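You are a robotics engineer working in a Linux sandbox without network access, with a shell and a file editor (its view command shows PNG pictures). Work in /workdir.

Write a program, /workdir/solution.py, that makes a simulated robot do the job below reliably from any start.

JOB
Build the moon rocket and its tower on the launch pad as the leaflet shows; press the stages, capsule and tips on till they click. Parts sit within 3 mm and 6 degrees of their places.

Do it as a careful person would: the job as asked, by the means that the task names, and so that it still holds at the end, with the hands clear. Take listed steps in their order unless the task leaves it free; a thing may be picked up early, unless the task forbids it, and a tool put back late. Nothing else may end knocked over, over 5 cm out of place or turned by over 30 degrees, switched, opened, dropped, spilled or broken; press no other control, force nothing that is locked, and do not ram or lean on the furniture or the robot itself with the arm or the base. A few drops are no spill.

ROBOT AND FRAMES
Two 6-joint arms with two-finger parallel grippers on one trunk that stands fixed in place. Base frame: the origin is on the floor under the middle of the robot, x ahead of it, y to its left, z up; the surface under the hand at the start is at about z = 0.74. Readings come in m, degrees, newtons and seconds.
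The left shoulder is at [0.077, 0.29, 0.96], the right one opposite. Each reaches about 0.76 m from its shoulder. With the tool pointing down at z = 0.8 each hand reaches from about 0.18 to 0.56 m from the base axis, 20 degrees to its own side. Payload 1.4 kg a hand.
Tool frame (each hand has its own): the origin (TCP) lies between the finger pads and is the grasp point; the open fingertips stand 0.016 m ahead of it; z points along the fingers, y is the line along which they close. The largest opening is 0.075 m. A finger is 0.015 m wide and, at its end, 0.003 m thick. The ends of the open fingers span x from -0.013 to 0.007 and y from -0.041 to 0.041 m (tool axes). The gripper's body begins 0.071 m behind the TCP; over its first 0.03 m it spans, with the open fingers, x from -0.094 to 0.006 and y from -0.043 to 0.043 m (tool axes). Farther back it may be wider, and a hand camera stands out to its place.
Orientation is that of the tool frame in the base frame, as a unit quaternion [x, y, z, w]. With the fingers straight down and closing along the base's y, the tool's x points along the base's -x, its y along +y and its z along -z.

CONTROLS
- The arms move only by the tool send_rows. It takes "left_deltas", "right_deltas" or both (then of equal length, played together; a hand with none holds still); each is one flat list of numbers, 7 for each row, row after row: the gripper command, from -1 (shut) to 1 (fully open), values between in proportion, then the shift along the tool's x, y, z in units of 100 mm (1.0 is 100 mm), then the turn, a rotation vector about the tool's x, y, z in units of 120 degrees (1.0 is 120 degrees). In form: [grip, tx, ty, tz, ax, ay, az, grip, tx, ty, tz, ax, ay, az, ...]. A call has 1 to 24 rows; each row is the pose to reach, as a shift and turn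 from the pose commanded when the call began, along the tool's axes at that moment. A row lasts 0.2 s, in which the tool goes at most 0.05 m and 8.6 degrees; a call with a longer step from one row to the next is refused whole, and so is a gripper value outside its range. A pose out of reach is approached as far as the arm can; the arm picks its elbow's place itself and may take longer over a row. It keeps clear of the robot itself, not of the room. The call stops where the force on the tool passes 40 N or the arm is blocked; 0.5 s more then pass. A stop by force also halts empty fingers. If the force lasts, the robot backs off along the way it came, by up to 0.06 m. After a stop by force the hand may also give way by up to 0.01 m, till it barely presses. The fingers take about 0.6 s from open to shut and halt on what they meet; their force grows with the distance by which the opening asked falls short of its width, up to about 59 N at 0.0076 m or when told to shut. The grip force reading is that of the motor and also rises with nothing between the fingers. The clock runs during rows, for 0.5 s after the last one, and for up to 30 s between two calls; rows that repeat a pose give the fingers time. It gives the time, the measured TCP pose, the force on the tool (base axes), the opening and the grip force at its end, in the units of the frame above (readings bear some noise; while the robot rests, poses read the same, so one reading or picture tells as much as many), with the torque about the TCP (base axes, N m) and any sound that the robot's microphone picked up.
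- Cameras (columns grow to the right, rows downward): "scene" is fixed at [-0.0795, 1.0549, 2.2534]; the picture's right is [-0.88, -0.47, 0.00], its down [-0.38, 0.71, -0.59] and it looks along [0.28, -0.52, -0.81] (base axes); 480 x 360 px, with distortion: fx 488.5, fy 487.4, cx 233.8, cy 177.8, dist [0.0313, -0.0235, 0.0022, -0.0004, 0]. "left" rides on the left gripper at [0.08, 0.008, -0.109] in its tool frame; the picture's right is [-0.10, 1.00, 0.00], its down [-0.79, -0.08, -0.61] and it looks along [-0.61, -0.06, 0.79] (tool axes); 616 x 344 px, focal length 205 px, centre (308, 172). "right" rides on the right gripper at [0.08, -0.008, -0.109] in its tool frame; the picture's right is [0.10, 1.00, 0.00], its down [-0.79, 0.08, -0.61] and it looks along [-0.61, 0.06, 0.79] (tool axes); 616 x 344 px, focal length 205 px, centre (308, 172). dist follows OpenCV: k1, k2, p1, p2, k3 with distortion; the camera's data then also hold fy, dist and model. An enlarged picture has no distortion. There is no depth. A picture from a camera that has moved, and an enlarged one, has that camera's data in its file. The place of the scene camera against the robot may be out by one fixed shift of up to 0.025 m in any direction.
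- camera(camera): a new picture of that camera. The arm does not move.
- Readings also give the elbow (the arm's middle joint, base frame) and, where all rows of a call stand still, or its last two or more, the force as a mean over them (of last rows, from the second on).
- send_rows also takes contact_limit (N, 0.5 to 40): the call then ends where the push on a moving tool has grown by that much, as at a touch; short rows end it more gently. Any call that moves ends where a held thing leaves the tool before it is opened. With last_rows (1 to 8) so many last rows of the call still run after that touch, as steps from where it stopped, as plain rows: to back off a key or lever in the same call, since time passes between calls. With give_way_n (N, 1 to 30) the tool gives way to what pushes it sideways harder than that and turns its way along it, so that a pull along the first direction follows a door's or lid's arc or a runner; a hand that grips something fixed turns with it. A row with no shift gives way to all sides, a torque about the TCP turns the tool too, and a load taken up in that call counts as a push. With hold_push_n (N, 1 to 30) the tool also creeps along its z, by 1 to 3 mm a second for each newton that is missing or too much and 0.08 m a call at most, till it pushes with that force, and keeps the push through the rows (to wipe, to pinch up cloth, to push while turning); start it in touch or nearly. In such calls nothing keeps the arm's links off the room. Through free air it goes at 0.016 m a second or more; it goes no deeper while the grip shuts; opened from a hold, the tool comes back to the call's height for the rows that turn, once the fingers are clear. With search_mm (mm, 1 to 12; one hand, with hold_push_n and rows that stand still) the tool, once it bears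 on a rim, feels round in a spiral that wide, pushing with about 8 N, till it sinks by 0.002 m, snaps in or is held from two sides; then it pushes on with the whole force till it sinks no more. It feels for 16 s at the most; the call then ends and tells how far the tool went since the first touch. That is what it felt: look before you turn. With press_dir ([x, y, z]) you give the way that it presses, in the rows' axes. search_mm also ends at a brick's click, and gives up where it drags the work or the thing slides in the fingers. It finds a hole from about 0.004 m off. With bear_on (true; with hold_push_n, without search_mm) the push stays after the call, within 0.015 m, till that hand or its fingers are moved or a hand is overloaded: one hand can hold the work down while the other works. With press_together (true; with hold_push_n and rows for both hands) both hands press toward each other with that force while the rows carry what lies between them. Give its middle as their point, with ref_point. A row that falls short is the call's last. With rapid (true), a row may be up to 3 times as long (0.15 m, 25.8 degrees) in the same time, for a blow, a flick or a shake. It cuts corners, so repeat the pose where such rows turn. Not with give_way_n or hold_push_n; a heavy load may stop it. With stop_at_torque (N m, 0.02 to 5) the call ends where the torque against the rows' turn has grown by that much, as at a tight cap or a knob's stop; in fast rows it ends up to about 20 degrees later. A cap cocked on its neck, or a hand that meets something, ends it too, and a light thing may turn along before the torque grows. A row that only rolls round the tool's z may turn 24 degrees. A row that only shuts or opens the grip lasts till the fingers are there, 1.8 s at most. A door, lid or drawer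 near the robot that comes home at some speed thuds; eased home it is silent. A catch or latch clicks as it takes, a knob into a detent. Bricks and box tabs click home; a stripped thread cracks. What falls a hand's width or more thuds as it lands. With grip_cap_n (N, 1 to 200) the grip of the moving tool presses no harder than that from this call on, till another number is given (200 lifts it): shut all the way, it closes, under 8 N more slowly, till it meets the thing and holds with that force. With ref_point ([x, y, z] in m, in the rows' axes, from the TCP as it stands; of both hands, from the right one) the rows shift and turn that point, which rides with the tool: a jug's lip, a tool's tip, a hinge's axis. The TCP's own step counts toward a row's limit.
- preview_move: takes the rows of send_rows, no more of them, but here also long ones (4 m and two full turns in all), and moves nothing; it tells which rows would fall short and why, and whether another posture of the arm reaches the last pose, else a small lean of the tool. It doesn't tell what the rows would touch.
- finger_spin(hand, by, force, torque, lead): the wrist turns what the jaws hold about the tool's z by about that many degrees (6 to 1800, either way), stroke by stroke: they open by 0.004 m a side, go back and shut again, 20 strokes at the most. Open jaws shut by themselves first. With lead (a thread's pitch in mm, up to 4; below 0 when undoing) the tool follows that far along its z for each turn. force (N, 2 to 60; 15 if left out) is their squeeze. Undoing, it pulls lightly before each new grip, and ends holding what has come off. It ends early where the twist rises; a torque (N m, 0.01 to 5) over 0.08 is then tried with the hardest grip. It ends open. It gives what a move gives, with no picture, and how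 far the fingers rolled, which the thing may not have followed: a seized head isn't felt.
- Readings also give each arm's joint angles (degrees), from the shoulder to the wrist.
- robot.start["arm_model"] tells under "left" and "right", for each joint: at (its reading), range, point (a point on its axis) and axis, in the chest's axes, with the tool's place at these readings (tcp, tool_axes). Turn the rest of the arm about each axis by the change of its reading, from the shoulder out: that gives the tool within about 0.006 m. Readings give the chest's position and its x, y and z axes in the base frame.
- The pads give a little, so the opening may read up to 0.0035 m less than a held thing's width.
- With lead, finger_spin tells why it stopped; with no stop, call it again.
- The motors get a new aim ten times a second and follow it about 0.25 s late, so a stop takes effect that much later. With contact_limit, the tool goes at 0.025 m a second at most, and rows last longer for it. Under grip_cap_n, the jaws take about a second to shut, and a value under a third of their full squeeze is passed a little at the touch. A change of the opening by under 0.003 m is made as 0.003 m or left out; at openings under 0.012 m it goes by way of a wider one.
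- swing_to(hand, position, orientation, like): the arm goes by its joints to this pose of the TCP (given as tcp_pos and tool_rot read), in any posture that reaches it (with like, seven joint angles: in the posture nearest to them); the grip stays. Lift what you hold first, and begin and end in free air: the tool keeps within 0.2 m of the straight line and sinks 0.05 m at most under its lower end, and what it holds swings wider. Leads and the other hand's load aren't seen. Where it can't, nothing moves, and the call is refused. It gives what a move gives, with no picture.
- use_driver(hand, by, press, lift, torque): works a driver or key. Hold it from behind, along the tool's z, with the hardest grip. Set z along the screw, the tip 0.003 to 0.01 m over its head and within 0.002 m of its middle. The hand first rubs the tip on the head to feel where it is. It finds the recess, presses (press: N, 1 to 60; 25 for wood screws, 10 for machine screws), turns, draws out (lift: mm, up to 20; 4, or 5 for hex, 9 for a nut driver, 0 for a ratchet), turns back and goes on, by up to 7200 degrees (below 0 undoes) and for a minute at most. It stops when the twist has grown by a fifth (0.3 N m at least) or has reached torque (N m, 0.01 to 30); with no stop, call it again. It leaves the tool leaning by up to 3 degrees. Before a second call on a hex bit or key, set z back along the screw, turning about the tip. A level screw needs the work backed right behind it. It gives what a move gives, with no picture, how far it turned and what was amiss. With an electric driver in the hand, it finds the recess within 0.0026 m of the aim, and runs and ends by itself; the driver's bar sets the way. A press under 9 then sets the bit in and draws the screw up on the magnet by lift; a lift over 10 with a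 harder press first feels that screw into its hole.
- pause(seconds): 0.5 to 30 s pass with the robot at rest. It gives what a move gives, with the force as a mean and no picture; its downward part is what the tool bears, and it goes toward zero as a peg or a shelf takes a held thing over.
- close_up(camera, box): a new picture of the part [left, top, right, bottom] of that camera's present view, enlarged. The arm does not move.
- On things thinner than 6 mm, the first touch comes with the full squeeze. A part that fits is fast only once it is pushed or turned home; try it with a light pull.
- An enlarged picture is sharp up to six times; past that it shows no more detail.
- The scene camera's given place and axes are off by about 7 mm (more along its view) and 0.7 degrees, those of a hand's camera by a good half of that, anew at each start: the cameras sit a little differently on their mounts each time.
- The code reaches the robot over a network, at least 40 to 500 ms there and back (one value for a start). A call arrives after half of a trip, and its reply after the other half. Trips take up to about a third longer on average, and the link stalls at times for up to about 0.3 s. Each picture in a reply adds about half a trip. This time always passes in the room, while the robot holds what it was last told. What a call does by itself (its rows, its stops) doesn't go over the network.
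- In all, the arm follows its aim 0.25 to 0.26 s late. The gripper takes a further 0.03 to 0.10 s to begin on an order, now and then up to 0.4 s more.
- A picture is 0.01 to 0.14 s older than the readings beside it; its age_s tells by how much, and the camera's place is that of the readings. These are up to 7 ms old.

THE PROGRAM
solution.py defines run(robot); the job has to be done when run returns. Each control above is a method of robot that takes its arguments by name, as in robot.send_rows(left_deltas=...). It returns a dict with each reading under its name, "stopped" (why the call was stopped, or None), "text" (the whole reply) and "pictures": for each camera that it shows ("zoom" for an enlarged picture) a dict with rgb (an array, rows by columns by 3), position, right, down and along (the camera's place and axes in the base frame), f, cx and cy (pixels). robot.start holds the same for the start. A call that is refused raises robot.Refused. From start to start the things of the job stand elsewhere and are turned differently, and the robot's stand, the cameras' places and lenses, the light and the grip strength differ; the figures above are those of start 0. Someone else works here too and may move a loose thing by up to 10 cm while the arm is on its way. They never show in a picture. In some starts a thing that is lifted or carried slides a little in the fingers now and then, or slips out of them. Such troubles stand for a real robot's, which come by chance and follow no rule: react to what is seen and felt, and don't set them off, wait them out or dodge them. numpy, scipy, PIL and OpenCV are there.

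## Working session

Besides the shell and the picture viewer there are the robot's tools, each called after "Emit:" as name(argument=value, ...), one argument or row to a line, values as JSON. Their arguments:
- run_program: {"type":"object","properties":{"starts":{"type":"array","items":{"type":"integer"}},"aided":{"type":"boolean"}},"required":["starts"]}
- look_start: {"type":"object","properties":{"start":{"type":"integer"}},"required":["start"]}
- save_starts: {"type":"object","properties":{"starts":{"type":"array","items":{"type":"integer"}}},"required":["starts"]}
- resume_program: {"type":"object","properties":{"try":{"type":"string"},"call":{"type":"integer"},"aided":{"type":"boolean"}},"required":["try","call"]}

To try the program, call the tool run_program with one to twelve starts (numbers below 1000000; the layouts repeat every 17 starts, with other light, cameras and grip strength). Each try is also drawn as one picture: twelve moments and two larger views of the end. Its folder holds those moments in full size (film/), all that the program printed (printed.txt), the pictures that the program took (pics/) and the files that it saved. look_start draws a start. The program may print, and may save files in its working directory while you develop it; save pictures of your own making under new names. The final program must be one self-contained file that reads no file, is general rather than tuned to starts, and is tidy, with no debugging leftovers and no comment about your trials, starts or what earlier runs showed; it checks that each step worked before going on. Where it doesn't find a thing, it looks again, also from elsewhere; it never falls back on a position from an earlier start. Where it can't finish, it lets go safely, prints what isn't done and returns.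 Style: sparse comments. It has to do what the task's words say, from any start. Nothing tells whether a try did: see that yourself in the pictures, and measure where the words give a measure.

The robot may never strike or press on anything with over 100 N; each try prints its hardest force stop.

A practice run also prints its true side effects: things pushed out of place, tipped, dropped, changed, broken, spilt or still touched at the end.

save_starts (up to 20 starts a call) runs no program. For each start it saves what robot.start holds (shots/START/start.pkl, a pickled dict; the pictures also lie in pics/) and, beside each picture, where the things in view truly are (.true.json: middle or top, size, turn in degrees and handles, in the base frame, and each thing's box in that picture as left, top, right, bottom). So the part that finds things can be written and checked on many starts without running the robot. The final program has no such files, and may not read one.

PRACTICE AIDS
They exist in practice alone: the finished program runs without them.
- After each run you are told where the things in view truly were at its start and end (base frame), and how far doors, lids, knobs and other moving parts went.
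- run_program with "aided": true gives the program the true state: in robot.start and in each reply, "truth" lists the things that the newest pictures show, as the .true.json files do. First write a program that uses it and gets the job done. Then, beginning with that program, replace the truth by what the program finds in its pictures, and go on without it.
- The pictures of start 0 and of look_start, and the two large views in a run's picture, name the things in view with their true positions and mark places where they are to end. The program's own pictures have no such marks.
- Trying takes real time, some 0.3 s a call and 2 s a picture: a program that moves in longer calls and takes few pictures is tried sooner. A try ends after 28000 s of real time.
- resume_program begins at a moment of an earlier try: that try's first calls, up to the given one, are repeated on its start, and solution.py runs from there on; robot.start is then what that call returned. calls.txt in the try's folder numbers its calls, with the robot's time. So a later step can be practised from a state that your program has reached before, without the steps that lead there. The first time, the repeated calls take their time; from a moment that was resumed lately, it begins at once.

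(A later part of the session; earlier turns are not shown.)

```bash
cd /workdir/dev; cat plan.py arm.py
```

```text
from find import *
from arm import *

TRUNK = Shape().box(-200, 140, -420, 420, 0, 950, False).done()
BACK, LIFT = 0.05, 0.018
HOP = 1.0


def hand_spheres():
    """Rows of x, y, z and radius in the tool's frame, and the side to which the opening moves the sphere."""
    rows = []
    for z in (16, 12.5, 9, 5, 1, -3, -8, -13, -19, -26, -34, -43, -53, -62):
        thick = np.interp(z, (-55, -12.5, 16), (25.5, 7.7, 2.9)) / 2
        far = np.interp(z, (-52, -45, -35, -25, -15, -5, 5, 17.5), (-95, -80, -61, -48, -37, -28, -19, -8))
        for t in np.linspace(0, 1, 4 if z > 10 else 6):
            r = max(1.45, thick * (1 - 0.5 * t))
            rows += [((6 - r) * (1 - t) + (far + r) * t, side * r, z, r, side / MM) for side in (-1, 1)]
    rows += [(x, y, -79, 15, 0) for x in np.linspace(-83, -5, 5) for y in np.linspace(-32, 32, 4)]
    rows += [(-44, 0, z, 36, 0) for z in range(-110, -200, -28)] + [(x, 0, -125, 15, 0) for x in (0, 20, 40, 60)]
    return np.array(rows + [(89, y, -121, 26, 0) for y in (-8, 8)]) * MM


HAND = hand_spheres()
LIMB_RADII = np.array([50, 42, 42, 42, 42, 47, 35, 35, 35, 35, 35]) * MM


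def hand_points(T, opening):
    columns = np.concatenate([T[..., :3, :], T[..., :3, 1:2] * np.asarray(opening)[..., None, None] / 2], -1)
    return np.swapaxes(columns @ np.c_[HAND[:, :3], np.ones(len(HAND)), HAND[:, 4]].T, -1, -2)


def limb_points(arm, q):
    """Centres of spheres along the forearm and the wrist."""
    F = arm.cal.base() @ np.stack(frames(arm.hand, q + arm.cal.p[6:12])[2:5:2])
    forearm = [(0, 0, 0)] + [(-FORE_OFF, 0, z) for z in np.linspace(0.04, FORE, 5)]
    return np.concatenate([apply(F[0], forearm), apply(F[1], np.outer(np.linspace(-0.07, 0.07, 5), EX))], -2)


class Space:
    """The room and the bodies in it, as obstacles."""

    def __init__(self, room, bodies):
        self.room = room
        self.bodies = [(shape, inv(T), P.min(0), P.max(0)) for shape, T in bodies for P in [apply(T, shape.points)]]

    def clearance(self, P, radii, most=0.02, floor=2.5):
        """The least distance of each set of spheres; that from the floor counts so many times, or not at all."""
        radii = radii + np.zeros(P.shape[1])
        lows, highs = P - radii[:, None] - most, P + radii[:, None] + most
        d = np.minimum((P[..., 2] - self.room.floor(P, 0.003) - radii) * floor, most) if floor else np.full(P.shape[:2], most)
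        lowest, highest = lows.min((0, 1), initial=9), highs.max((0, 1), initial=-9)
        for shape, back, low, high in self.bodies:
            if (lowest < high).all() and (highest > low).all():
                near = lows[..., 2] < high[2]
                for k in (0, 1):
                    near &= (lows[..., k] < high[k]) & (highs[..., k] > low[k])
                i, j = np.divmod(np.flatnonzero(near), len(radii))
                if len(i):
                    d[i, j] = np.minimum(d[i, j], shape.distance(apply(back, P[i, j])) - radii[j])
        return d.min(-1)

    def hand(self, T, opening, **options):
        opening = np.broadcast_to(opening, len(T))
        return np.concatenate([self.clearance(hand_points(T[k:k + 200], opening[k:k + 200]), HAND[:, 3], **options)
                               for k in range(0, len(T) + 1, 200)])

    def along(self, arm, qs):
        """Clearance of the whole arm and of what it holds, at each set of joint angles."""
        T, options = arm.tool(qs), dict(most=0.03, floor=1)
        d = np.minimum(self.hand(T, max(arm.opening, arm.width), **options), self.clearance(limb_points(arm, qs), LIMB_RADII, **options))
        if arm.held:
            d = np.minimum(d, self.clearance(apply(T @ arm.hold, arm.held.kind.skin), 0.0, **options))
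        return d

    def route(self, arm, goal):
        """Joint angles to pass on a free way to the goal; None if there is none."""
        ends, rng = np.array([arm.q, goal]), np.random.default_rng(1)
        T = arm.tool(ends)
        tight = self.along(arm, ends) - 0.001
        vias = [[q] for q in ends]
        for q, Te, out in zip(ends, T, vias):
            for height in (0.04, 0.09, 0.16):
                out += [arm.joints(shift(z=height) @ Te), arm.joints(shift(z=height / 2) @ Te @ shift(z=-height / 2))]
            out += [q + (rad([0, -10, 90, 70, 0, 0]) - q) * (0, k, k, k, k, 0) for k in (0.3, 0.6, 1)]
            out += [q + rng.normal(rad([0, -12, -8, 0, 0, 0]), rad([15, 10, 12, 15, 15, 25])) for _ in range(8)]
        known = {}

        def slack(a, b):
            if (id(a), id(b)) not in known:
                qs = np.linspace(a, b, int(np.abs(b - a).max() / rad(2.5)) + 2)
                apart = norm(arm.tool(qs)[:, None, :3, 3] - T[:, :3, 3], axis=2) + 0.05 * np.abs(qs[:, None] - ends).max(2)
                known[id(a), id(b)] = (self.along(arm, qs) - np.minimum((tight + 0.15 * apart).min(1), 0.025)).min()
            return known[id(a), id(b)]

        ways = [[vias[0][0], a, b, vias[1][0]] for a, b in product(*vias) if min(joint_room(a), joint_room(b)) >= 0]
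        ways.sort(key=lambda way: norm(np.diff(way, axis=0) * (1, 1, 1, 0.6, 0.5, 0.4), axis=1).sum())
        for least in (0, -0.006):
            for way in ways:
                if all(slack(way[k], way[k + 1]) >= least for k in (0, 2, 1)):
                    return way[1:]
        return None


class Holds:
    """Ways to hold a kind of part: poses of the tool in the part's frame, with the width and a cost for each.

    A grip is (x, y, lowest z, highest z, direction of closing, width, heights to aim at, cost), in mm and degrees."""

    def __init__(self, kind, grips, steepest, on_pad=((-1, 6), (-1, 11)), askew=()):
        found = []
        for x, y, low, high, closing, width, heights, cost in grips:
            line = np.array([(x, y, z) for z in np.arange(low + 0.25, high, 0.5)]) * MM
            for z, tilt, (across, depth) in product(heights, np.arange(-steepest, steepest + 1, 7.5), on_pad):
                H = shift(x * MM, y * MM, z * MM) @ turn(2, rad(closing - 90)) @ turn(1, rad(180 + tilt)) @ shift(-across * MM, 0, -depth * MM)
                u, _, w = apply(inv(H), line).T / MM
                touch = 0.5 * ((u > -8) & (u < 5.5) & (w > -10) & (w < 16)).sum()
                if touch >= 6:
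                    found.append((H, width * MM, cost + 0.5 * np.exp((6 - touch) / 3) + 0.04 * max(0, depth - 9) * abs(np.sin(rad(tilt)))))
        for angle, side, tilt, (across, depth) in product(askew, (-1, 1), (0, 15, -15, 30, -30, 37.5, -37.5, -45, -52.5), on_pad[1:]):
            for A in turn(0, rad([side * angle, side * angle + 180])):
                P = kind.shape.points[np.abs(kind.shape.points[:, 0]) < 1e-6]
                along = P @ A[:3, 1]
                middle = (P[along < along.min() + 1e-4].mean(0) + P[along > along.max() - 1e-4].mean(0)) / 2
                found.append((shift(*middle) @ A @ turn(1, rad(90 + tilt)) @ shift(-across * MM, 0, -depth * MM), np.ptp(along), 0.5 + 0.04 * depth))
        H, width, cost = map(np.array, zip(*found))
        keep = np.ones(len(H), bool)
        for back in (0, 0.01, 0.025):
            free = kind.shape.distance(hand_points(H @ shift(z=-back), width + 0.001)) - HAND[:, 3]
            keep &= (free > 0.006 * (HAND[:, 4] == 0)).all(1)
        self.H, self.width, self.cost = H[keep], width[keep], cost[keep]
        self.spins = turn(2, np.linspace(0, 2 * np.pi, kind.fold or 24, endpoint=False))


HOLDS = {
    TAIL: Holds(TAIL, [(0, 0, 0, 48, c, 44, (28, 38), 0.001 * abs(c)) for c in (-50, -25, 0, 25, 50)], 90),
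    FIN: Holds(FIN, [(0, y, 12, top, c, 4, (top - 18, top - 10), 0) for y, top in ((-2, 54), (6, 46), (14, 36)) for c in (0, 180)], 45),
    BOOSTER: Holds(BOOSTER, [(0, 17, 12, 122, c, 25, (100, 112), 0) for c in (0, 180)] + [(0, 0, 12, 122, 90, 59, (35, 75, 95, 112), 0.15)]
                   + [(0, 0, 12, 122, 90 + c, 25 + 34 * np.cos(rad(c)), (35, 70, 105), 0.5 + abs(c) / 40) for c in (-16, -8, 8, 16)], 90),
    FIRST: Holds(FIRST, [(0, 0, 10, 84, 90, 44, (45, 62, 75), 0), (0, 0, 84, 108, 90, 24, (92, 99), 0.1)], 105),
    YOKE: Holds(YOKE, [(0, 0, 0, 14, c, 44, (7, 9, 11), 0.005 * abs(c - 90)) for c in (75, 90, 105)], 45),
    TIP: Holds(TIP, [(0, 0, 0, 14, 90, 25, (7, 9, 11), 0)], 135, ((-1, 6), (-1, 11), (-1, 13)), (45, 67, 90)),
    SECOND: Holds(SECOND, [(0, 0, 26, 46, 90, 35, (36, 40), 0), (0, 0, 0, 14, 90, 44, (7, 10), 0.15)], 135, askew=(65, 90)),
    CAPSULE: Holds(CAPSULE, [(0, 0, 0, 11, 90, 35, (5.5, 7, 9), 0), (0, 0, 27, 34, 90, 7, (31, 33), 0.8)], 135, askew=(90,)),
    SPIKE: Holds(SPIKE, [(0, 0, 0, 16, 90, 15, (8, 11), 0)], 135, ((-1, 6), (-1, 11), (-1, 13), (2.5, 13), (-5, 13)), (75, 90)),
    TOWER: Holds(TOWER, [(0, 0, 0, 170, 90, 22, (115, 140, 158), 0)], 90),
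}
LEANS = {TIP: (7, 14, 21), SPIKE: (4, 8), CAPSULE: (10, 20, 30), SECOND: (7, 14)}


class Planner:
    """Chooses the arm and hold that take a part to its seat, by way of free spots on the mat where needed."""

    def __init__(self, arms, kind, spaces):
        self.arms, self.kind, self.holds, self.spaces = arms, kind, HOLDS[kind], spaces

    def rate(self, poses, step=None, among=True):
        """The cost of each arm's being at each of the part's poses with each hold, at the step's seat or else on the table."""
        holds, around = self.holds, self.spaces[None]
        rise, tight, press, care = (step.rise, 0.0025, 0.3 * step.clicks, 1) if step else (LIFT, 0.004, 0, 0.4)
        cost = np.full((len(poses), len(self.arms), len(holds.H)), np.inf)
        level = poses[:, 2, :3] @ holds.H[:, :3, 1].T
        i, j = np.nonzero((poses[:, 2, :3] @ holds.H[:, :3, 2].T < -0.25) & (np.abs(level) < 0.55) & among)
        T = poses[i] @ holds.H[j]
        lowest = T[:, 2, :3] @ HAND[:, :3].T + T[:, 2, 3:] + np.outer(T[:, 2, 1] * holds.width[j] / 2, HAND[:, 4]) - HAND[:, 3]
        keep = lowest.min(1) > around.room.floor(poses[i, :3, 3], -0.03) - 0.002
        i, j, T = i[keep], j[keep], T[keep]
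        q = np.array([arm.joints(T) for arm in self.arms])
        keep = (joint_room(q) > rad(5)).any(0)
        i, j, T, q, free = i[keep], j[keep], T[keep], q[:, keep], np.full(keep.sum(), 1.0)
        for up, back, widen in ((0, 0, 0.004), (0, 0, 0), (0, 0.015, 0.004), (0, 0.04, 0.004), (LIFT, 0, 0)):
            free = np.minimum(free, around.hand(shift(z=up) @ T @ shift(z=-back), holds.width[j] + widen))
            keep = free > 0.0003
            i, j, T, q, free = i[keep], j[keep], T[keep], q[:, keep], free[keep]
        for a, arm in enumerate(self.arms):
            room = leeway(arm.hand, np.array([q[a], arm.joints(T @ shift(z=-BACK)), arm.joints(shift(z=rise) @ T)])).min(0)
            k = np.nonzero(room > rad(4))[0]
            limbs = limb_points(arm, q[a, k])
            wide = np.minimum(self.spaces[arm].clearance(limbs, LIMB_RADII, floor=1), self.spaces[arm, 'robot'].hand(T[k], holds.width[j[k]], floor=0))
            lever = norm(limbs[:, 5, :2] - poses[i[k], :2, 3], axis=1)
            awkward = 2 * np.exp((rad(36) - q[a, k, 2]) / rad(7)) + 2 * np.maximum(0, T[k, 2, :3] @ arm.eye[:3, 2] + 0.4)
            cost[i[k], a, j[k]] = (1.5 * np.exp(-free[k] / tight) + 0.8 * np.exp((rad(4) - room[k]) / rad(7)) + 2 * level[i[k], j[k]] ** 2 + care * awkward
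                                   + 0.3 * (1 + T[k, 2, 2]) + press * (lever / 0.1) ** 2 + np.where(wide > 0.004, np.exp(-np.abs(wide) / 0.005), np.inf))
        return cost.reshape(len(poses), -1)

    def spots(self, count):
        space = self.spaces[None]
        P = lattice(space.room.low + 0.03, space.room.high - 0.025, 0.01, MAT_Z + 0.012).reshape(-1, 3)
        free = space.clearance(P[:, None], 0.0, 0.08, 0)
        between = np.mean([arm.cal.base()[:3, 3] + BASE[arm.hand] for arm in self.arms], 0) + 0.32 * EX
        worth = np.where(free > norm(self.kind.shape.high[:2]) * 0.75 + 0.014, free - 0.2 * norm((P - between)[:, :2], axis=1), -np.inf)
        out = []
        while len(out) < count and worth.max() > -np.inf:
            out.append((*P[np.argmax(worth), :2], MAT_Z))
            worth[norm(P - P[np.argmax(worth)], axis=1) < 0.045] = -np.inf
        return out

    def stopovers(self, spot, rest):
        """For each way to rest at the spot: the costs of picking up and of setting down, and the poses to set down."""
        kind, spins, upright = self.kind, self.holds.spins, rest[2, 2] > 0.99
        yaws = np.arange(0, 2 * np.pi / (kind.fold or 24) - 0.01 if upright else 6.28, rad(22.5 if upright else 30))
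        states = shift(*spot) @ turn(2, yaws) @ rest
        free = self.spaces[None].clearance(apply(states, kind.skin) + EZ * 0.001, 0.0, floor=0)
        out = []
        for state, room in zip(states[free > 0.008], free[free > 0.008]):
            poses = state @ spins
            pick = self.rate(poses) + np.exp(-room / 0.006)
            place = pick
            for lean in LEANS.get(kind, ()) if upright else ():
                for side in (-1, 1):
                    tipped = turn(1, rad(side * lean))
                    leaning = shift(z=-apply(tipped, kind.shape.points)[:, 2].min()) @ state @ spins @ tipped
                    flat = (side * self.holds.H[:, 0, 2] > 0.7) & (place.min(0).reshape(len(self.arms), -1).min(0) > 1)
                    place = np.vstack([place, self.rate(leaning, among=flat) + 0.8 * (lean / LEANS[kind][-1]) ** 2])
                    poses = np.concatenate([poses, leaning])
            out.append((pick.min(0), place.min(0), poses[place.argmin(0)], state))
        return out

    def plan(self, T, seat, step, shunned=()):
        """The first move: arm, hold, the part's pose as it is taken and as it is left, and how it will rest."""
        kind, spins = self.kind, self.holds.spins
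        if not kind.fold and T[2, 2] < 0.99:
            T = frame_z(T[:3, 2], -EZ, T[:3, 3])
        fee = HOP + np.tile(self.holds.cost, len(self.arms))
        start, end = self.rate(T @ spins), self.rate(seat @ spins, step)
        for move in shunned:
            apart = norm(logr(move.H[:3, :3].T @ self.holds.H[:, :3, :3]), axis=1)
            fee.reshape(len(self.arms), -1)[self.arms.index(move.arm)] += 1.2 * np.exp(-apart / rad(25))
        stops = [(np.full(len(fee), np.inf), end.min(0), (seat @ spins)[end.argmin(0)], None)]
        batches = [(spot, kind.rests[0]) for spot in self.spots(10)] + [(spot, rest) for rest in kind.rests[1:2] for spot in self.spots(4)]
        for k in range(len(batches) + 1):
            pick, place, onward = np.array([s[0] for s in stops]), np.array([s[1] for s in stops]), np.r_[0, [np.inf] * (len(stops) - 1)]
            for _ in range(3):
                onward[1:] = (pick + fee + (place + onward[:, None]).min(0)).min(1)[1:]
            total = start.min(0) + fee + (place + onward[:, None]).min(0)
            if k == len(batches) or total.min() < 2.1 + (0.9 + 0.1 * k) * (k > 2):
                break
            stops += self.stopovers(*batches[k])
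        best = np.argmin(total)
        if np.isinf(total[best]):
            return None
        stop = stops[np.argmin(place[:, best] + onward)]
        a, j = divmod(best, len(self.holds.H))
        return Move(self.arms[a], self.holds.H[j], self.holds.width[j], (T @ spins)[np.argmin(start[:, best])], stop[2][best], stop[3], total[best])

    def way_out(self, arm):
        """A move that leaves the part on the mat as it now sits in the fingers."""
        self.arms, self.holds = [arm], copy.copy(self.holds)
        self.holds.H, self.holds.width = inv(arm.hold)[None], np.array([arm.width + 0.001])
        stops = [(place[0] + 0.7 * k + 3 * norm((state - arm.tool())[:2, 3]), end[0], state) for k, rest in enumerate(self.kind.rests[:2])
                 for spot in self.spots(5) for _, place, end, state in self.stopovers(spot, rest)]
        cost, end, state = min(stops, key=lambda s: s[0], default=(np.inf, None, None))
        return Move(arm, self.holds.H[0], arm.width, None, end, state, cost) if cost < np.inf else None


class Move:
    def __init__(self, arm, H, width, start, end, rest, cost):
        self.arm, self.H, self.width, self.start, self.end, self.rest, self.cost = arm, H, width, start, end, rest, cost
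from room import *

STIFFNESS = np.array([80.0, 80, 80, 10.5, 10.5, 10.5])
DRAG = rad([[-0.27, -1.0, -0.56, -0.42, -0.38, -0.35], [0.29, 0.72, 0.42, 0.42, 0.4, 0.35]])
OPEN, SQUEEZE = 0.075, 32
LOG = []
WIDTH, HEIGHT, FOCAL = 616, 344, 205


class Setback(Exception):
    """A move went wrong; it is planned anew."""


class Arm:
    """One arm, driven in joint space; q is where the joints are, aim where they are told to be."""

    def __init__(self, robot, hand):
        self.robot, self.hand = robot, hand
        self.cal, self.eye = Calibration(hand), MOUNT[hand]
        self.q = read_joints(robot.start, hand)
        self.aim, self.play = self.q.copy(), np.zeros(6)
        self.opening, self.width = OPEN, robot.start[hand + '_width']
        self.force, self.clicks, self.stopped = np.zeros(3), 0, None
        self.held, self.hold, self.cast, self.bias = None, None, np.zeros(2), np.zeros(6)
        self.at_rest = True

    def tool(self, q=None):
        """The true pose of the TCP, now or at the given joint readings."""
        return (self.cal.camera(self.q, self.play) if q is None else self.cal.camera(q)) @ inv(self.eye)

    def joints(self, T):
        """Joint readings that bring the TCP to the true pose T."""
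        q = ik(self.hand, inv(self.cal.base()) @ T @ (self.eye @ inv(self.cal.mount())))
        return q - self.cal.bend(q - self.cal.bend(q))

    def take(self, reply, path=()):
        for q in (*path, read_joints(reply, self.hand)):
            self.play = np.clip(self.play + (q - self.q) / PLAY, -1, 1)
            self.q = q
        self.width = reply[self.hand + '_width']
        self.force = np.array(reply.get(self.hand + '_mean force', reply[self.hand + '_contact_force']))
        self.clicks += any(sound in str(reply.get('heard')) for sound in ('snap', 'click'))
        if reply['stopped']:
            self.aim = self.q.copy()
        if self.held and self.width < 0.0015:
            thing, self.held = self.held, None
            thing.T, thing.lost = self.tool() @ self.hold, True
            raise Setback('the %s has slipped out of the fingers' % thing.kind.name)

    def send(self, aims, opening=None, **options):
        """One row for each set of joint angles. False if the robot stopped on the way."""
        self.opening = self.opening if opening is None else float(np.clip(opening, 0, OPEN))
        aims = np.clip(aims, Q_MIN, Q_MAX)
        for chunk in np.array_split(aims, (len(aims) + 23) // 24):
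            D = inv(fk(self.hand, self.aim)) @ fk(self.hand, chunk)
            rows = np.c_[np.full(len(D), 2 * self.opening / OPEN - 1), D[:, :3, 3] / 0.1, deg(logr(D[:, :3, :3])) / 120]
            reply = self.robot.send_rows(**{self.hand + '_deltas': rows.ravel().tolist()}, **options)
            far = np.abs(chunk[-1] - self.aim).max() > rad(4) and norm(reply[self.hand + '_contact_force']) < 5
            self.aim, self.at_rest, self.stopped = chunk[-1], False, reply['stopped']
            self.take(reply, chunk[:-1] + read_joints(reply, self.hand) - chunk[-1] if far and not reply['stopped'] else ())
            if self.stopped:
                self.rest()
                return False
        return True

    def follow(self, path, speed=0.04, opening=None, free=True, **options):
        """Along a polyline of joint angles, at so many m a row, easing in and out and allowing for friction."""
        nodes = np.vstack([self.q, path])
        dense = np.vstack([nodes[:1]] + [np.linspace(a, b, 13)[1:] for a, b in zip(nodes, nodes[1:])])
        T = fk(self.hand, dense)
        step = inv(T[:-1]) @ T[1:]
        length = np.maximum(norm(step[:, :3, 3], axis=1), norm(logr(step[:, :3, :3]), axis=1) * 0.04 / rad(7))
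        along = np.r_[0, np.cumsum(length + 1e-9)]
        count = int(np.ceil(along[-1] / speed + 2))
        k = np.arange(count)
        pace = np.minimum(1, np.minimum((k + 0.7) / 2, (count - k - 0.5) / 2.5))
        at = np.cumsum(pace) / pace.sum() * along[-1]
        qs = np.stack([np.interp(at, along, column) for column in dense.T], 1)
        self.bias = self.bias * np.exp(-np.abs(qs[-1] - self.q).max() / rad(25))
        lead, aims = self.aim - self.q, []
        for a, b in zip(np.vstack([self.q, qs]), qs):
            wanted = np.where(b > a, DRAG[1], DRAG[0]) + self.bias
            lead = lead + (wanted - lead) * np.minimum(1, np.abs(b - a) / rad(0.05))
            aims.append(b + lead)
        done = self.send(self.spaced(aims), opening, **options)
        if done and free:
            self.bias = np.clip(self.bias + 0.4 * (qs[-1] - self.q), -rad(1), rad(1))
        if LOG is not None: LOG.append((self.hand, nodes[0], qs[-1], self.aim, self.q, free, len(aims)))
        return done

    def spaced(self, aims):
        """The same aims, with rows put in where a step would be too long."""
        out = [self.aim]
        for aim in aims:
            step = gap(fk(self.hand, out[-1]), fk(self.hand, aim))
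            n = int(max(norm(step[:3]) / 0.047, norm(step[3:]) / rad(8.1)) + 1)
            out += list(np.linspace(out[-1], aim, n + 1)[1:])
        return np.array(out[1:])

    def line(self, T, speed=0.02, opening=None, free=True):
        A = self.tool()
        step = gap(A, T)
        count = int(norm(step[:3]) / 0.015) + 1
        path = self.joints(np.array([moved(A, step * k / count) for k in range(1, count + 1)]))
        path = path[~np.isnan(path).any(1)]
        return len(path) > 0 and self.follow(path + self.slack(path[-1]), speed, opening, free)

    def reach(self, T, speed):
        """A straight move that has to arrive."""
        if not self.line(T, speed) or norm(gap(self.tool(), T)[:3]) > 0.008:
            raise Setback('the %s hand did not get there' % self.hand)

    def settle(self, T, within=0.0012, tries=3):
        for _ in range(tries):
            if norm(gap(self.tool(), T) * np.repeat([1, 0.04], 3)) > within:
                self.line(T, 0.006)

    def push(self, T, forces, point=None):
        """Aims so far beyond the pose that the point, or else what is held, presses with each of the forces in turn."""
        q = self.joints(T)
        if np.isnan(q).any():
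            raise Setback('the %s hand cannot press there' % self.hand)
        J = jacobian(self.hand, q, (T @ self.hold)[:3, 3] if point is None else point)
        down = np.linalg.solve(J, -np.eye(6)[2])
        lead = DRAG.mean(0) + np.clip(down / 0.5, -1, 1) * np.diff(DRAG, axis=0) / 2
        return self.send(self.spaced(q + np.array(forces) @ J[:3] / STIFFNESS + lead + self.bias))

    def slack(self, q):
        """What a joint has to go beyond q for its link to get there."""
        return -self.cal.p[24:30] * np.sign(q - self.q - self.cal.p[24:30] * self.play)

    def grip(self, opening, rows=2):
        return self.send([self.aim] * rows, opening, grip_cap_n=SQUEEZE)

    def rest(self):
        for _ in range(0 if self.at_rest else 5):
            before = self.q
            self.take(self.robot.pause(seconds=0.5))
            if np.abs(self.q - before).max() < rad(0.15):
                break
        self.at_rest = True

    def picture(self, centre=(WIDTH / 2, HEIGHT / 2), zoom=1.0):
        self.rest()
        if zoom < 1.05:
            picture = self.robot.camera(camera=self.hand)['pictures'][self.hand]
        else:
            half = np.array([WIDTH, HEIGHT]) / zoom / 2
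            centre = np.clip(centre, half, (WIDTH, HEIGHT) - half)
            picture = self.robot.close_up(camera=self.hand, box=[*(centre - half).tolist(), *(centre + half).tolist()])['pictures']['zoom']
        view = View(picture, self.cal.camera(self.q, self.play), self.cast)
        view.near = [(gripper_shape(self.width), view.T @ inv(self.eye), -0.0015)]
        return view

    def pixels(self, P, C=None):
        P = apply(inv(self.cal.camera(self.q, self.play) if C is None else C), P)
        return P[..., :2] / np.maximum(P[..., 2:], 0.01) * FOCAL + (WIDTH / 2, HEIGHT / 2)

    def look(self, P, margin=8, most=6.0):
        """The most enlarged picture that holds the points."""
        uv = np.clip(self.pixels(P), 0, (WIDTH, HEIGHT))
        low, high = uv.min(0) - margin, uv.max(0) + margin
        return self.picture((low + high) / 2, min(most, *((WIDTH, HEIGHT) / (high - low))))

    def tiles(self):
        return [self.picture((u, v), 2.2) for v in (78, 200) for u in (173, 443)]

    def recalibrate(self, views):
        """Sharpens the calibration by the mat's grid, where these fresh pictures show it."""
        found = grid_pose(views, views[0].T)
        if found and norm(gap(views[0].T, found[0])[3:]) < rad(1.5):
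            self.cal.seen.append((self.q, self.play, *found))
            self.cal.fit()
        return [v.posed(self.cal.camera(self.q, self.play)) for v in views]

    def calibrate(self, stops):
        """First calibration from the pictures of several stops. Returns those pictures, placed by the grid."""
        grids = [None] * len(stops)
        for k in [*range(len(stops))] * 2:
            q, play, views = stops[k]
            found = None if grids[k] else grid_pose(views, self.cal.camera(q, play))
            if found and (found[1] > 0.02 or self.cal.seen):
                grids[k] = found
                self.cal.seen.append((q, play, *found))
                self.cal.fit(True)
        out = []
        for (q, play, views), found in zip(stops, grids):
            C = self.cal.camera(q, play)
            error = gap(C, found[0] if found else C)
            out += [v.posed(moved(C, np.r_[wrap(error[:2], 0.01), error[2:]])) for v in views]
        fingers, bare = gripper_shape(self.width), [v.posed(np.eye(4)) for v in out[:12]]
        for v in bare:
            v.near = []
        self.eye = inv(fit_pose(fingers, inv(self.eye), bare, (0.004,) * 3 + (0.012,) * 3, 0.009).T)
        self.cast = colour_cast(out)
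        for v in out:
            v.cast, v.near = self.cast, [(fingers, v.T @ inv(self.eye), -0.0015)]
        return out

    def shift_frame(self, step):
        self.cal.seen = [(q, play, shift(*step) @ C, *rest) for q, play, C, *rest in self.cal.seen]
        self.cal.p[:2] += step
        self.cal.mean[:2] += step
```

```bash
cd /workdir/dev; cat parts.py find.py room.py
```

```text
from shapes import *
from functools import lru_cache, reduce
from itertools import product

UPWARD, DOWNWARD, OUTWARD = (0, 1), (0, -1), (1, 0)
PINS = [(x, y) for x in (-36, 36) for y in (-17, 17)]
SOCKET = (78, 50)


def square(x, y, half):
    return [(x - half, y - half), (x + half, y - half), (x + half, y + half), (x - half, y + half)]


def peg(radius, foot, top, chamfer):
    return [(radius, foot), (radius, top - chamfer), (radius - chamfer, top)]


def pad_shape():
    s = Shape().box(-99.4, 99.4, -74.7, 74.7, -15.4, 0).box(-11, 11, -5.1, 5.1, 0, 10.5).circle(28.1, 0, UPWARD)
    for at in PINS:
        s.lathe([(4, 0), (4, 11.4)], at)
    for y in (-66, 66):
        s.line((-99, y, 0), (99, y, 0), EZ)
    return s.prism(square(*SOCKET, 15.85), 2, 0, 13.6).loop(square(*SOCKET, 11.4), 13.6)


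def tail_shape():
    def whole(P):
        return (np.abs(P[:, 0]) > 2.3) | (P[:, 2] < 18)
    s = Shape().lathe([(22, 0), (22, 48)], keep=whole).circle(22, 8, OUTWARD).circle(19.9, 48, UPWARD, keep=whole)
    for y in (-1, 1):
        for x in (-2.25, 2.25):
            s.line((x, y * 21.9, 18), (x, y * 21.9, 48), y * EY).line((x, y * 21.9, 48), (x, y * 19, 48), EZ, step=0.6)
        s.line((-2.25, y * 21.9, 18), (2.25, y * 21.9, 18), y * EY, step=1)
    return s


def fin_shape():
    s = Shape().prism([(-13.1, 0), (26, 0), (26, 22.7), (-1.6, 55), (-13.1, 55)], 0, -2, 2)
    s.lathe([(4, 18), (4, 35)], (0, -22), keep=lambda P: P[:, 1] < -18.6).box(-2, 2, -19, -13, 18, 35, False)
    for x in (-1, 1):
        for z, n in ((18, -EZ), (35, EZ)):
            s.line((2 * x, -18.5, z), (2 * x, -13.1, z), x * EX, n, step=1)
    return s


def booster_shape():
    s = Shape()
    for y in (-17, 17):
        s.lathe([(11, 0), (7.5, 12), (12.5, 12), (12.5, 122), *peg(6, 122, 137, 1.5)], (0, y))
    return s.box(-2.5, 2.5, -5, 5, 30, 40, False).box(-2.5, 2.5, -5, 5, 92, 102, False)


def first_shape():
    s = Shape().lathe([(17.2, 0), (18.8, 1.6), (18.8, 10), (22, 10), (22, 84), *peg(12, 84, 110, 2)])
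    return s.circle(22, 30.5, OUTWARD).circle(22, 37, OUTWARD)


def yoke_shape():
    s = Shape().lathe([(22, 0), (22, 14)]).hole(13.8, 14)
    for at in PINS:
        s.lathe([(12.5, 0), (12.5, 4)], at).hole(7.7, 4, at)
    return s


def tip_shape():
    return Shape().lathe([(12.5, 0), (12.5, 13), (10.7, 21.2), (7, 29), (1.2, 35)]).circle(7.2, 0, DOWNWARD)


def second_shape():
    s = Shape().lathe([(22, 0), (22, 14), (17.5, 26), (17.5, 46), *peg(8, 46, 55, 1)])
    return s.circle(17.5, 34, OUTWARD).circle(17.5, 38, OUTWARD).circle(13.2, 0, DOWNWARD)


def capsule_shape():
    return Shape().lathe([(17.5, 0), (17.5, 11), (7.5, 27), *peg(3.5, 27, 34, 1)])


def spike_shape():
    return Shape().lathe([(7.5, 0), (7.5, 16), (4, 21), (1, 31)], smooth=30)


def tower_shape():
    return Shape().box(-11, 11, -11, 11, 0, 170)


FIN_STAND = Shape().box(-8.7, -2.9, -7.8, 26, 0, 10.2).box(2.9, 8.7, -7.8, 26, 0, 10.2).done()
MAT_PEGS = reduce(lambda s, at: s.lathe([(4, 0), (4, 9)], at), product((177, 212), (580, 670)), Shape()).done()
TOWER_STAND = Shape().box(-16, 16, -16, 16, 0, 13.5).done()

FINGER_OUTER = [(5.4, 2.9, 16), (6, 7.7, -12.5), (5.9, 25.5, -55)]
FINGER_INNER = [(5.4, 1.2, 16), (-7.6, 1.2, 20.3), (-24.1, 1.2, 0), (-36.7, 1.5, -20), (-59.2, 4.2, -35)]


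@lru_cache(8)
def gripper_shape(width):
    """The fingers as their own camera sees them, and the body behind them."""
    s = Shape().box(-95, 9, -width / MM / 2 - 30, width / MM / 2 + 30, -110, -60, False)
    for side in (-1, 1):
        outer, inner = ((np.array(line) + (0, width / MM / 2, 0)) * (1, side, 1) for line in (FINGER_OUTER, FINGER_INNER))
        for line in (outer, inner):
            for a, b in zip(line, line[1:]):
                s.line(a, b, EX, step=1.5 if a[2] > -5 else 3)
        face = np.c_[np.full(3, 6), np.full(3, side * width / MM / 2), outer[:, 2]]
        s.solid([*outer[:2], *face[:2], *inner[:3], (-30, side * width / MM / 2, -12)])
        s.solid([*outer[1:], *face[1:], *inner[2:], (-90, side * width / MM / 2, -62), outer[2] - (0, 0, 12)])
    return s.done()
from room import *

LEVELS = np.array([3, 12, 24, 42, 75, 115]) * MM
CELL = 0.003
AGREES = {GREY: np.float32([0, -0.8, 1, 0.7, 0.2, 0.2]), DARK: np.float32([0, -0.7, 0.8, 1, 0.2, 0.2]),
          RED: np.float32([0, -1, 0.2, 0.2, 1, 0.3]), GOLD: np.float32([0, -1, 0.1, 0.1, 0.1, 1])}


class Kind:
    """A sort of part. fold: how many turns about its axis look alike (0: all); tilts: how it can rest."""

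    def __init__(self, name, shape, colour, fold, tilts):
        self.name, self.shape, self.colour, self.fold = name, shape.done(), colour, fold
        self.need = 0.28 + 0.3 * np.exp(-shape.radius / 0.03)
        self.rests = []
        for tilt in tilts:
            T = turn(1, rad(tilt)) @ shift(*-shape.middle)
            self.rests.append(shift(z=-apply(T, shape.points)[:, 2].min()) @ T)
        P = lattice((-shape.radius - 0.01,) * 2, (shape.radius + 0.01,) * 2, 0.002)
        P = np.concatenate([P.reshape(-1, 3) + EZ * z for z in LEVELS])
        rng = np.random.default_rng(0)
        self.patterns = []
        for rest in self.rests:
            d = shape.distance(apply(inv(rest), P))
            column = d.reshape(len(LEVELS), -1)
            above = np.minimum.accumulate(column[::-1])[::-1].ravel()
            self.patterns.append([rng.permutation(P[m])[:70] for m in (d < -0.0005, (above > 0.003) & (d < 0.007))])
        P = rng.uniform(shape.low, shape.high, (4000, 3))
        self.core = P[shape.distance(P) < -0.001][:200]
        P, skin = np.vstack([shape.points, shape.edges[:, :3], self.core]), []
        apart = norm(P - shape.middle, axis=1)
        for _ in range(70):
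            skin.append(P[np.argmax(apart)])
            apart = np.minimum(apart, norm(P - skin[-1], axis=1))
        self.skin = np.array(skin)

    def resting(self, T, room):
        """The pose, laid flat on the floor unless the part is near the mat's edge."""
        middle = apply(T, self.shape.middle)
        inset = room.inset(apply(T, self.shape.points))
        rest = min(self.rests, key=lambda rest: abs(np.arccos(rest[2, 2]) - np.arccos(T[2, 2].clip(-1, 1))))
        if inset.min() < 0 < inset.max() or abs(np.arccos(rest[2, 2]) - np.arccos(T[2, 2].clip(-1, 1))) > rad(7):
            return shift(z=max(0, np.max(room.floor(apply(T, self.skin), -0.003) - apply(T, self.skin)[:, 2]))) @ T
        along = T[:2, 0 if rest[2, 2] > 0.99 else 2]
        flat = shift(*middle[:2], room.floor(middle)) @ turn(2, np.arctan2(along[1], along[0])) @ rest
        return flat if rest[2, 2] > 0.99 or not self.fold or abs(T[2, 1]) < 0.12 else T

    def yaws(self, rest):
        upright = rest[2, 2] > 0.99
        span = 2 * np.pi / (self.fold if upright and self.fold else 1)
        step = min(0.35, 0.007 / self.shape.radius)
        return np.zeros(1) if upright and not self.fold else np.linspace(0, span, int(span / step) + 1, endpoint=False)


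PAD = Kind('launch pad', pad_shape(), GREY, 1, [0])
TOWER = Kind('launch tower', tower_shape(), RED, 4, [0, 90])
BOOSTER = Kind('booster pair', booster_shape(), GREY, 2, [0, 90])
FIRST = Kind('first stage', first_shape(), GREY, 0, [0, 90])
YOKE = Kind('yoke', yoke_shape(), GREY, 2, [0])
SECOND = Kind('second stage', second_shape(), GREY, 0, [0, 98, 112])
TAIL = Kind('tail unit', tail_shape(), DARK, 2, [0, 90])
FIN = Kind('fin', fin_shape(), RED, 1, [0])
CAPSULE = Kind('capsule', capsule_shape(), GOLD, 0, [0, 122])
TIP = Kind('booster tip', tip_shape(), RED, 0, [0, 101])
SPIKE = Kind('spike', spike_shape(), DARK, 0, [0, 90])
STANDS = {FIN: FIN_STAND, TOWER: TOWER_STAND}
KIT = [PAD, TOWER, BOOSTER, BOOSTER, FIRST, YOKE, SECOND, TAIL, FIN, FIN, CAPSULE, TIP, TIP, TIP, TIP, SPIKE]


def views_of(P, views, count=4):
    """The pictures that show most of the points largest, from so many camera places."""
    ranked = []
    for v in views:
        seen = v.sample(np.ones((v.h, v.w), bool), P)
        for shape, T, _ in v.near if seen.any() else ():
            seen &= ~shape.hides(apply(inv(T), P), apply(inv(T), v.T[:3, 3]))
        ranked.append((seen.mean() * v.f / norm(P.mean(0) - v.T[:3, 3]), seen, v))
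    ranked.sort(key=lambda r: -r[0])
    shown, out = {}, []
    for size, seen, v in ranked:
        place = tuple(np.round(v.T[:3, 3], 3))
        if size > 0.2 * ranked[0][0] and (seen & ~shown.get(place, np.False_)).mean() > 0.2 and (place in shown or len(shown) < count):
            shown[place] = seen | shown.get(place, False)
            out.append(v)
    return out


class EdgeMap:
    """Edge strength by direction round a point, at about a millimetre a pixel."""

    def __init__(self, view, point, radius):
        self.view, self.centre, self.half = view, view.project(point), int(radius / MM * 1.2) + 4
        self.zoom = view.f * MM / max(0.03, (point - view.T[:3, 3]) @ view.T[:3, 2])
        M = np.c_[np.eye(2) * self.zoom, self.centre - self.half * self.zoom]
        image = cv2.warpAffine(view.blurred(max(1, 1.2 * self.zoom)), M, (2 * self.half + 1,) * 2,
                               flags=cv2.INTER_LINEAR | cv2.WARP_INVERSE_MAP, borderMode=cv2.BORDER_REPLICATE)
        grad = np.stack(np.gradient(np.log(image + 18), axis=(0, 1))[::-1], -1)
        grad = grad * 2 - 1.2 * grad.mean(2, keepdims=True)
        z = ((grad[..., 0] + 1j * grad[..., 1]) ** 2).mean(2)
        power = np.abs(z) / (np.abs(z) + 0.05 ** 2)
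        self.maps = []
        for k in range(8):
            m = cv2.dilate(np.float32(power * np.maximum(0, np.cos(np.angle(z) - k * np.pi / 4)) ** 2), np.ones((2, 2)))
            self.maps.append(cv2.GaussianBlur(m, (0, 0), 0.8) - 0.6 * cv2.blur(m, (15, 15)))
        self.maps = np.array(self.maps)

    def match(self, shape, T, steps, others):
        """Summed edge strength under the outline for each shift of the pose, and the number of points."""
        P, D = visible_outline(shape, T, self.view, others, 50)
        W, middle = apply(T, P), apply(T, shape.middle)
        uv = self.view.project(W)
        along = self.view.project(W + 1e-4 * D @ T[:3, :3].T) - uv
        k = np.rint(np.arctan2(along[:, 0], -along[:, 1]) / (np.pi / 8)).astype(int) % 8
        at = (uv - self.centre + (self.view.project(middle + steps) - self.view.project(middle))[:, None]) / self.zoom
        u, v = np.moveaxis(np.rint(at + self.half).astype(int).clip(0, 2 * self.half), -1, 0)
        return self.maps[k, v, u].sum(1), len(P)


def slide(shape, poses, views, steps, others=()):
    """Each pose at the shift that lays it best on the edges, best first."""
    middles = np.array([apply(T, shape.middle) for T in poses])
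    radius = shape.radius + norm(steps, axis=1).max() + norm(middles - middles.mean(0), axis=1).max()
    maps, out = [EdgeMap(v, middles.mean(0), radius) for v in views], []
    for T in poses:
        sums, counts = zip(*[m.match(shape, T, steps, others) for m in maps])
        score = sum(sums) / (sum(counts) + 20)
        out.append((score.max(), shift(*steps[np.argmax(score)]) @ T))
    return [T for _, T in sorted(out, key=lambda o: -o[0])]


def overlap(kind, T, others):
    return max([(shape.distance(apply(inv(To) @ T, kind.core)) < -0.001).mean() for shape, To in others] + [0])


class Search:
    """Finds parts in a patch of the table: colours voted into cells propose poses, and edges settle them."""

    def __init__(self, room, views, low, high, known=()):
        self.room, self.views, self.known = room, views, list(known)
        self.ground = lattice(np.maximum(low, room.table[0]), np.minimum(high, room.high + (0.13, 0.2)), CELL)
        self.ground[..., 2] = room.floor(self.ground)

    def screens(self):
        return [(shape, T, -0.0012) for shape, T in self.known]

    def vote(self):
        self.labels = {id(v): self.room.labels(v, self.known) for v in self.views}
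        self.votes = np.zeros((6, len(LEVELS)) + self.ground.shape[:2], np.float32)
        cells = np.ones(self.ground.shape[:2], bool)
        for level, z in enumerate(LEVELS):
            seen = np.array([v.sample(self.labels[id(v)], self.ground[cells] + EZ * z) for v in self.views])
            self.votes[:, level, cells] = [(seen == label).sum(0) for label in range(6)]
            if level == 0:
                cells = cv2.dilate(np.uint8(self.votes[2:, 0].sum(0) > self.votes[GROUND, 0]), np.ones((9, 9))) > 0
                self.votes[GROUND, 1:, ~cells] = 1

    def proposals(self, kind, count):
        seen, ground = self.votes[1:].sum(0), self.votes[GROUND] + 0.3 * self.votes[DARK]
        inside = (np.tensordot(AGREES[kind.colour], self.votes, 1) + 0.1) / (seen + 0.6)
        outside = (np.minimum(seen, 1.5 * ground) + 0.3) / (seen + 0.6)
        likely = cv2.dilate(np.uint8(inside[:2].max(0) > 0.35), np.ones((11, 11) if kind.shape.holes else (3, 3))) > 0
        for shape, T in self.known:
            near = likely & (norm(self.ground - apply(T, shape.middle), axis=-1) < shape.radius + 0.02)
            likely[near] = shape.distance(apply(inv(T), self.ground[near] + EZ * 0.01)) > 0.004
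        rim = int(kind.shape.radius / CELL) + 6
        maps = [np.pad(m, ((0, 0), (rim, rim), (rim, rim)), constant_values=c) for m, c in ((inside, 0), (outside, 0.6))]
        i, j = np.nonzero(likely)
        flat, found = np.ravel_multi_index((0 * i, i + rim, j + rim), maps[0].shape), []
        for rest, pattern in zip(kind.rests, kind.patterns):
            for yaw in kind.yaws(rest):
                cells, score = np.arange(len(flat)), 0
                for values, P, weight in zip(maps, pattern, (1, 0.8)):
                    u, v = np.rint(apply(turn(2, yaw), P)[:, :2] / CELL).astype(int).T
                    steps = (np.searchsorted(LEVELS, P[:, 2]) * values.shape[1] + u) * values.shape[2] + v
                    mean = values.ravel()[flat[cells, None] + steps].mean(1)
                    cells, score = cells[mean > 0.1], (score + weight * mean)[mean > 0.1]
                found += [(score[k], self.ground[i[cells[k]], j[cells[k]]], yaw, rest) for k in np.argsort(-score)[:150]]
        found.sort(key=lambda f: -f[0])
        places, alive, spots = np.array([f[1] for f in found]), np.ones(len(found), bool), []
        while alive.any() and len(spots) < count:
            apart = norm(places - places[np.argmax(alive)], axis=1)
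            poses = {}
            for _, at, yaw, rest in (found[k] for k in np.nonzero(apart < 0.008 + 0.3 * kind.shape.radius)[0]):
                poses.setdefault((id(rest), yaw), (at, yaw, rest))
            alive &= apart > 0.01 + 0.3 * kind.shape.radius
            spots.append([shift(*at) @ turn(2, yaw) @ rest for k, (at, yaw, rest) in enumerate(poses.values()) if k < 20 or yaw == 0])
        return spots

    def judge(self, kind, T, views):
        fit = fit_pose(kind.shape, T, views, (0.004, 0.004, 0.003, 0.12, 0.12, 0.2), 0.005, self.screens(), 200)
        seen = np.concatenate([v.sample(self.labels[id(v)], apply(fit.T, kind.core)) for v in views])
        colour = AGREES[kind.colour][seen].clip(0).sum() / max((seen != NONE).sum(), 30)
        middle, lowest = apply(fit.T, kind.shape.middle), apply(fit.T, kind.shape.points)[:, 2].min()
        sound = TABLE_Z - 0.005 < lowest < self.room.floor(middle, 0.03) + 0.006 and overlap(kind, fit.T, self.known) < 0.1
        fit.margin = fit.score * min(1, colour / 0.55) * min(1, fit.count / 60) * sound - kind.need
        return fit

    def astride(self, kind, T):
        """The pose on the other level and tipped over the mat's edge, where that is near."""
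        middle = apply(T, kind.shape.middle)
        if abs(self.room.inset(middle)) > 0.8 * kind.shape.radius or kind is PAD:
            return []
        out = unit([self.room.inset(middle - 1e-4 * e) - self.room.inset(middle) for e in np.eye(3)])
        foot = np.r_[middle[:2], self.room.floor(middle)]
        tipped = [pose(rotv(np.cross(EZ, out) * k * 0.004 / kind.shape.radius), (*foot[:2], TABLE_Z + 0.005)) for k in (1.5, 3)]
        return [P @ shift(*-foot) @ T for P in (*tipped, shift(*foot[:2], MAT_Z + TABLE_Z - foot[2]))]

    def settle(self, kind, poses):
        views = views_of(apply(poses[0], kind.core[:60]), self.views)
        if not views:
            return None
        steps = lattice((-0.009,) * 2, (0.01,) * 2, 0.0015).reshape(-1, 3)
        poses = slide(kind.shape, poses, views, steps, self.screens())
        poses = poses[:3] + list({round(T[2, 2], 2): T for T in poses[:2:-1]}.values())
        poses = slide(kind.shape, poses + [P for T in poses for P in self.astride(kind, T)], views, steps, self.screens())
        best = max((self.judge(kind, T, views) for T in poses[:3]), key=lambda f: f.margin)
        return max(best, self.judge(kind, best.T, views), key=lambda f: f.margin)

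    def find(self, kinds):
        """Poses for as many of the kinds as can be found; the surest are taken first."""
        missing, found = list(kinds), []
        for sure, enough, count in ((0.2, 0.2, 2), (0.2, 0.15, 5), (0.15, 0, 10)):
            if missing:
                self.vote()
            for kind in dict.fromkeys(missing):
                fits = []
                for poses in self.proposals(kind, count + 2 * (missing.count(kind) - 1)):
                    if kind in missing and overlap(kind, poses[0], self.known) < 0.3:
                        fits += filter(None, [self.settle(kind, poses)])
                        self.accept(kind, fits, sure, missing, found)
                self.accept(kind, fits, enough, missing, found)
        return found

    def accept(self, kind, fits, margin, missing, found):
        for fit in sorted(fits, key=lambda f: -f.margin):
            if kind in missing and fit.margin > margin and overlap(kind, fit.T, self.known) < 0.1:
                missing.remove(kind)
                found.append((kind, fit))
                self.known.append((kind.shape, fit.T))
from parts import *

MAT_SIZE = np.array([0.32, 0.8])
MAT = Shape().box(0, 320, 0, 800, -8, 0).done()
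CARD = Shape().box(0, 1, -210, 210, 0, 297).done()
LEAFLET = Shape().prism([(0, -6), (272, 138), (272, 156), (0, 260)], 1, -214, 214, False).done()
WALL = Shape().box(0, 1200, -100, 0, -100, 800, False).done()
NONE, GROUND, GREY, DARK, RED, GOLD = range(6)


def lattice(low, high, step, z=0.0):
    x, y = np.meshgrid(np.arange(low[0], high[0], step), np.arange(low[1], high[1], step), indexing='ij')
    return np.stack([x, y, np.full(x.shape, z)], -1)


def clear_of_fingers(view):
    image = np.ones((view.h, view.w), np.uint8)
    for shape, T, _ in view.near:
        view.paint(image, shape, T, 0, max(3, int(view.f / 100)))
    return image


def cloth_mask(view, rim=0):
    red, blue = np.moveaxis(chroma(view.rgb) - view.cast, -1, 0)
    mask = cv2.morphologyEx(np.uint8((blue - red > 0.55) & (blue > 0.15)), cv2.MORPH_OPEN, np.ones((7, 7)))
    if mask.any():
        cv2.fillConvexPoly(mask, cv2.convexHull(cv2.findNonZero(cv2.dilate(mask, np.ones((2 * rim + 1,) * 2)))), 1)
    return mask


def mat_corner(views):
    """The mat's near right corner, to the nearest grid line."""
    P = lattice((0.1, -0.6), (0.9, 0.8), 0.005, MAT_Z)
    votes = sum(v.sample((2 * green_mask(v.rgb) - 1) * clear_of_fingers(v), P) for v in views)
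    total = cv2.integral(np.tanh(votes / 2))
    i, j = np.rint(MAT_SIZE / 0.005).astype(int)
    boxes = total[i:, j:] - total[:-i, j:] - total[i:, :-j] + total[:-i, :-j]
    corner = P[np.unravel_index(np.argmax(boxes), boxes.shape)]
    fit = fit_pose(MAT, shift(*corner), views, (0.01, 0.01) + (1e-5,) * 4, 0.012)
    return np.round(fit.T[:2, 3], 2)


class Room:
    """The mat, the table under it and the leaflet behind it."""

    def __init__(self, corner):
        self.low, self.high = corner, corner + MAT_SIZE
        self.table = corner - (0.06, 0.29), self.high + (0.3, 0.2)
        self.leaflet = []
        self.fixtures = [(MAT_PEGS, shift(*corner, MAT_Z)), (WALL, shift(0, corner[1] - 0.325, TABLE_Z))]

    def inset(self, P, box=None):
        low, high = box or (self.low, self.high)
        return np.minimum(*(np.minimum(P[..., k] - low[k], high[k] - P[..., k]) for k in (0, 1)))

    def floor(self, P, margin=0.0):
        return np.where(self.inset(P) > -margin, MAT_Z, TABLE_Z)

    def labels(self, view, known=()):
        """For each pixel: bare ground, the colour of what hides it, or nothing to go by."""
        small = view.on_plane(np.moveaxis(np.mgrid[1.5:view.h:4, 1.5:view.w:4][::-1], 0, -1), MAT_Z)
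        mat, table = (cv2.resize(self.inset(small, box).clip(-1, 1), (view.w, view.h)) for box in (None, self.table))
        free = clear_of_fingers(view) * (table > 0)
        for shape, T in (*self.leaflet, *known):
            view.paint(free, shape, T, 0, 2)
        light = cv2.GaussianBlur(view.rgb, (0, 0), 1.2).max(2)
        red, blue = np.moveaxis(chroma(view.rgb) - view.cast * (light[..., None] < 245), -1, 0)
        free[cloth_mask(view, 7) > 0] = 0
        green = (red < -0.19) & (mat > -0.006)
        wood = blue[(free > 0) & (mat < -0.01)]
        pale = min(np.percentile(wood, 60), -0.2) if len(wood) > 2000 else -0.36
        wood = (blue < np.where(light < 245, 0.6 * pale - 0.025, -0.1)) & (red > -0.06) & (mat < 0.006)
        levels = [np.percentile(light[m], 60) if m.sum() > 1000 else usual for m, usual in ((green & (free > 0), 110), (wood & (free > 0), 190))]
        dark = light < np.where(mat > 0, 0.5 * levels[0], 0.42 * levels[1])
        out = np.select([(red > 0.5) & (light > 35), (blue < -0.68) & (light > 35), dark, green | wood], [RED, GOLD, DARK, GROUND], GREY)
        return (out * free).astype(np.uint8)

    def find_leaflet(self, views):
        """It stands where no picture shows the table; it leans back from the front edge of that patch."""
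        P = lattice((self.high[0] - 0.03, self.low[1] - 0.15), self.high + (0.22, 0), 0.004, TABLE_Z)
        seen = np.array([v.sample(self.labels(v), P) for v in views])
        covered = (seen > GROUND).sum(0) > 3 * (seen == GROUND).sum(0)
        covered = cv2.morphologyEx(covered.astype(np.uint8), cv2.MORPH_CLOSE, np.ones((3, 3)))
        count, parts, stats, _ = cv2.connectedComponentsWithStats(cv2.morphologyEx(covered, cv2.MORPH_OPEN, np.ones((5, 25))))
        if count < 2:
            return
        patch = parts == 1 + np.argmax(stats[1:, cv2.CC_STAT_AREA])
        columns = np.nonzero(patch.any(0))[0]
        x, y = P[patch.argmax(0)[columns], columns, :2].T
        slope, base = theilslopes(x, y, method='joint')[:2]
        y = y[np.abs(x - base - slope * y) < 0.012]
        middle = (y.min() + y.max()) / 2
        lean = shift(z=0.007) @ turn(1, rad(29))
        T = shift(base + slope * middle - 0.009, middle, TABLE_Z) @ turn(2, -np.arctan(slope)) @ lean
        self.leaflet = [(LEAFLET, fit_pose(CARD, T, views, (0.006, 0.02, 1e-5, 1e-5, 1e-5, 0.03), 0.02).T @ inv(lean))]

    def find_cloth(self, views):
        P = lattice((self.low[0], self.high[1]), self.high + 0.3, 0.01, TABLE_Z + 0.015)
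        seen = np.array([v.sample((1 + cloth_mask(v)) * clear_of_fingers(v), P) for v in views])
        patch = P[(seen == 2).sum(0) > 0.4 * (seen > 0).sum(0) + 0.5, :2] / MM
        if len(patch) > 20:
            pile = Shape().solid([(*p + rim, z) for p in patch for rim in square(0, 0, 10) for z in (0, 40)])
            self.fixtures.append((pile.done(), shift(z=TABLE_Z)))


def colour_cast(views):
    """How far the camera shows the mat off its usual colour."""
    return np.median(np.vstack([chroma(v.rgb)[green_mask(v.rgb)][::20] for v in views]), 0) - (-0.31, -0.16)
```

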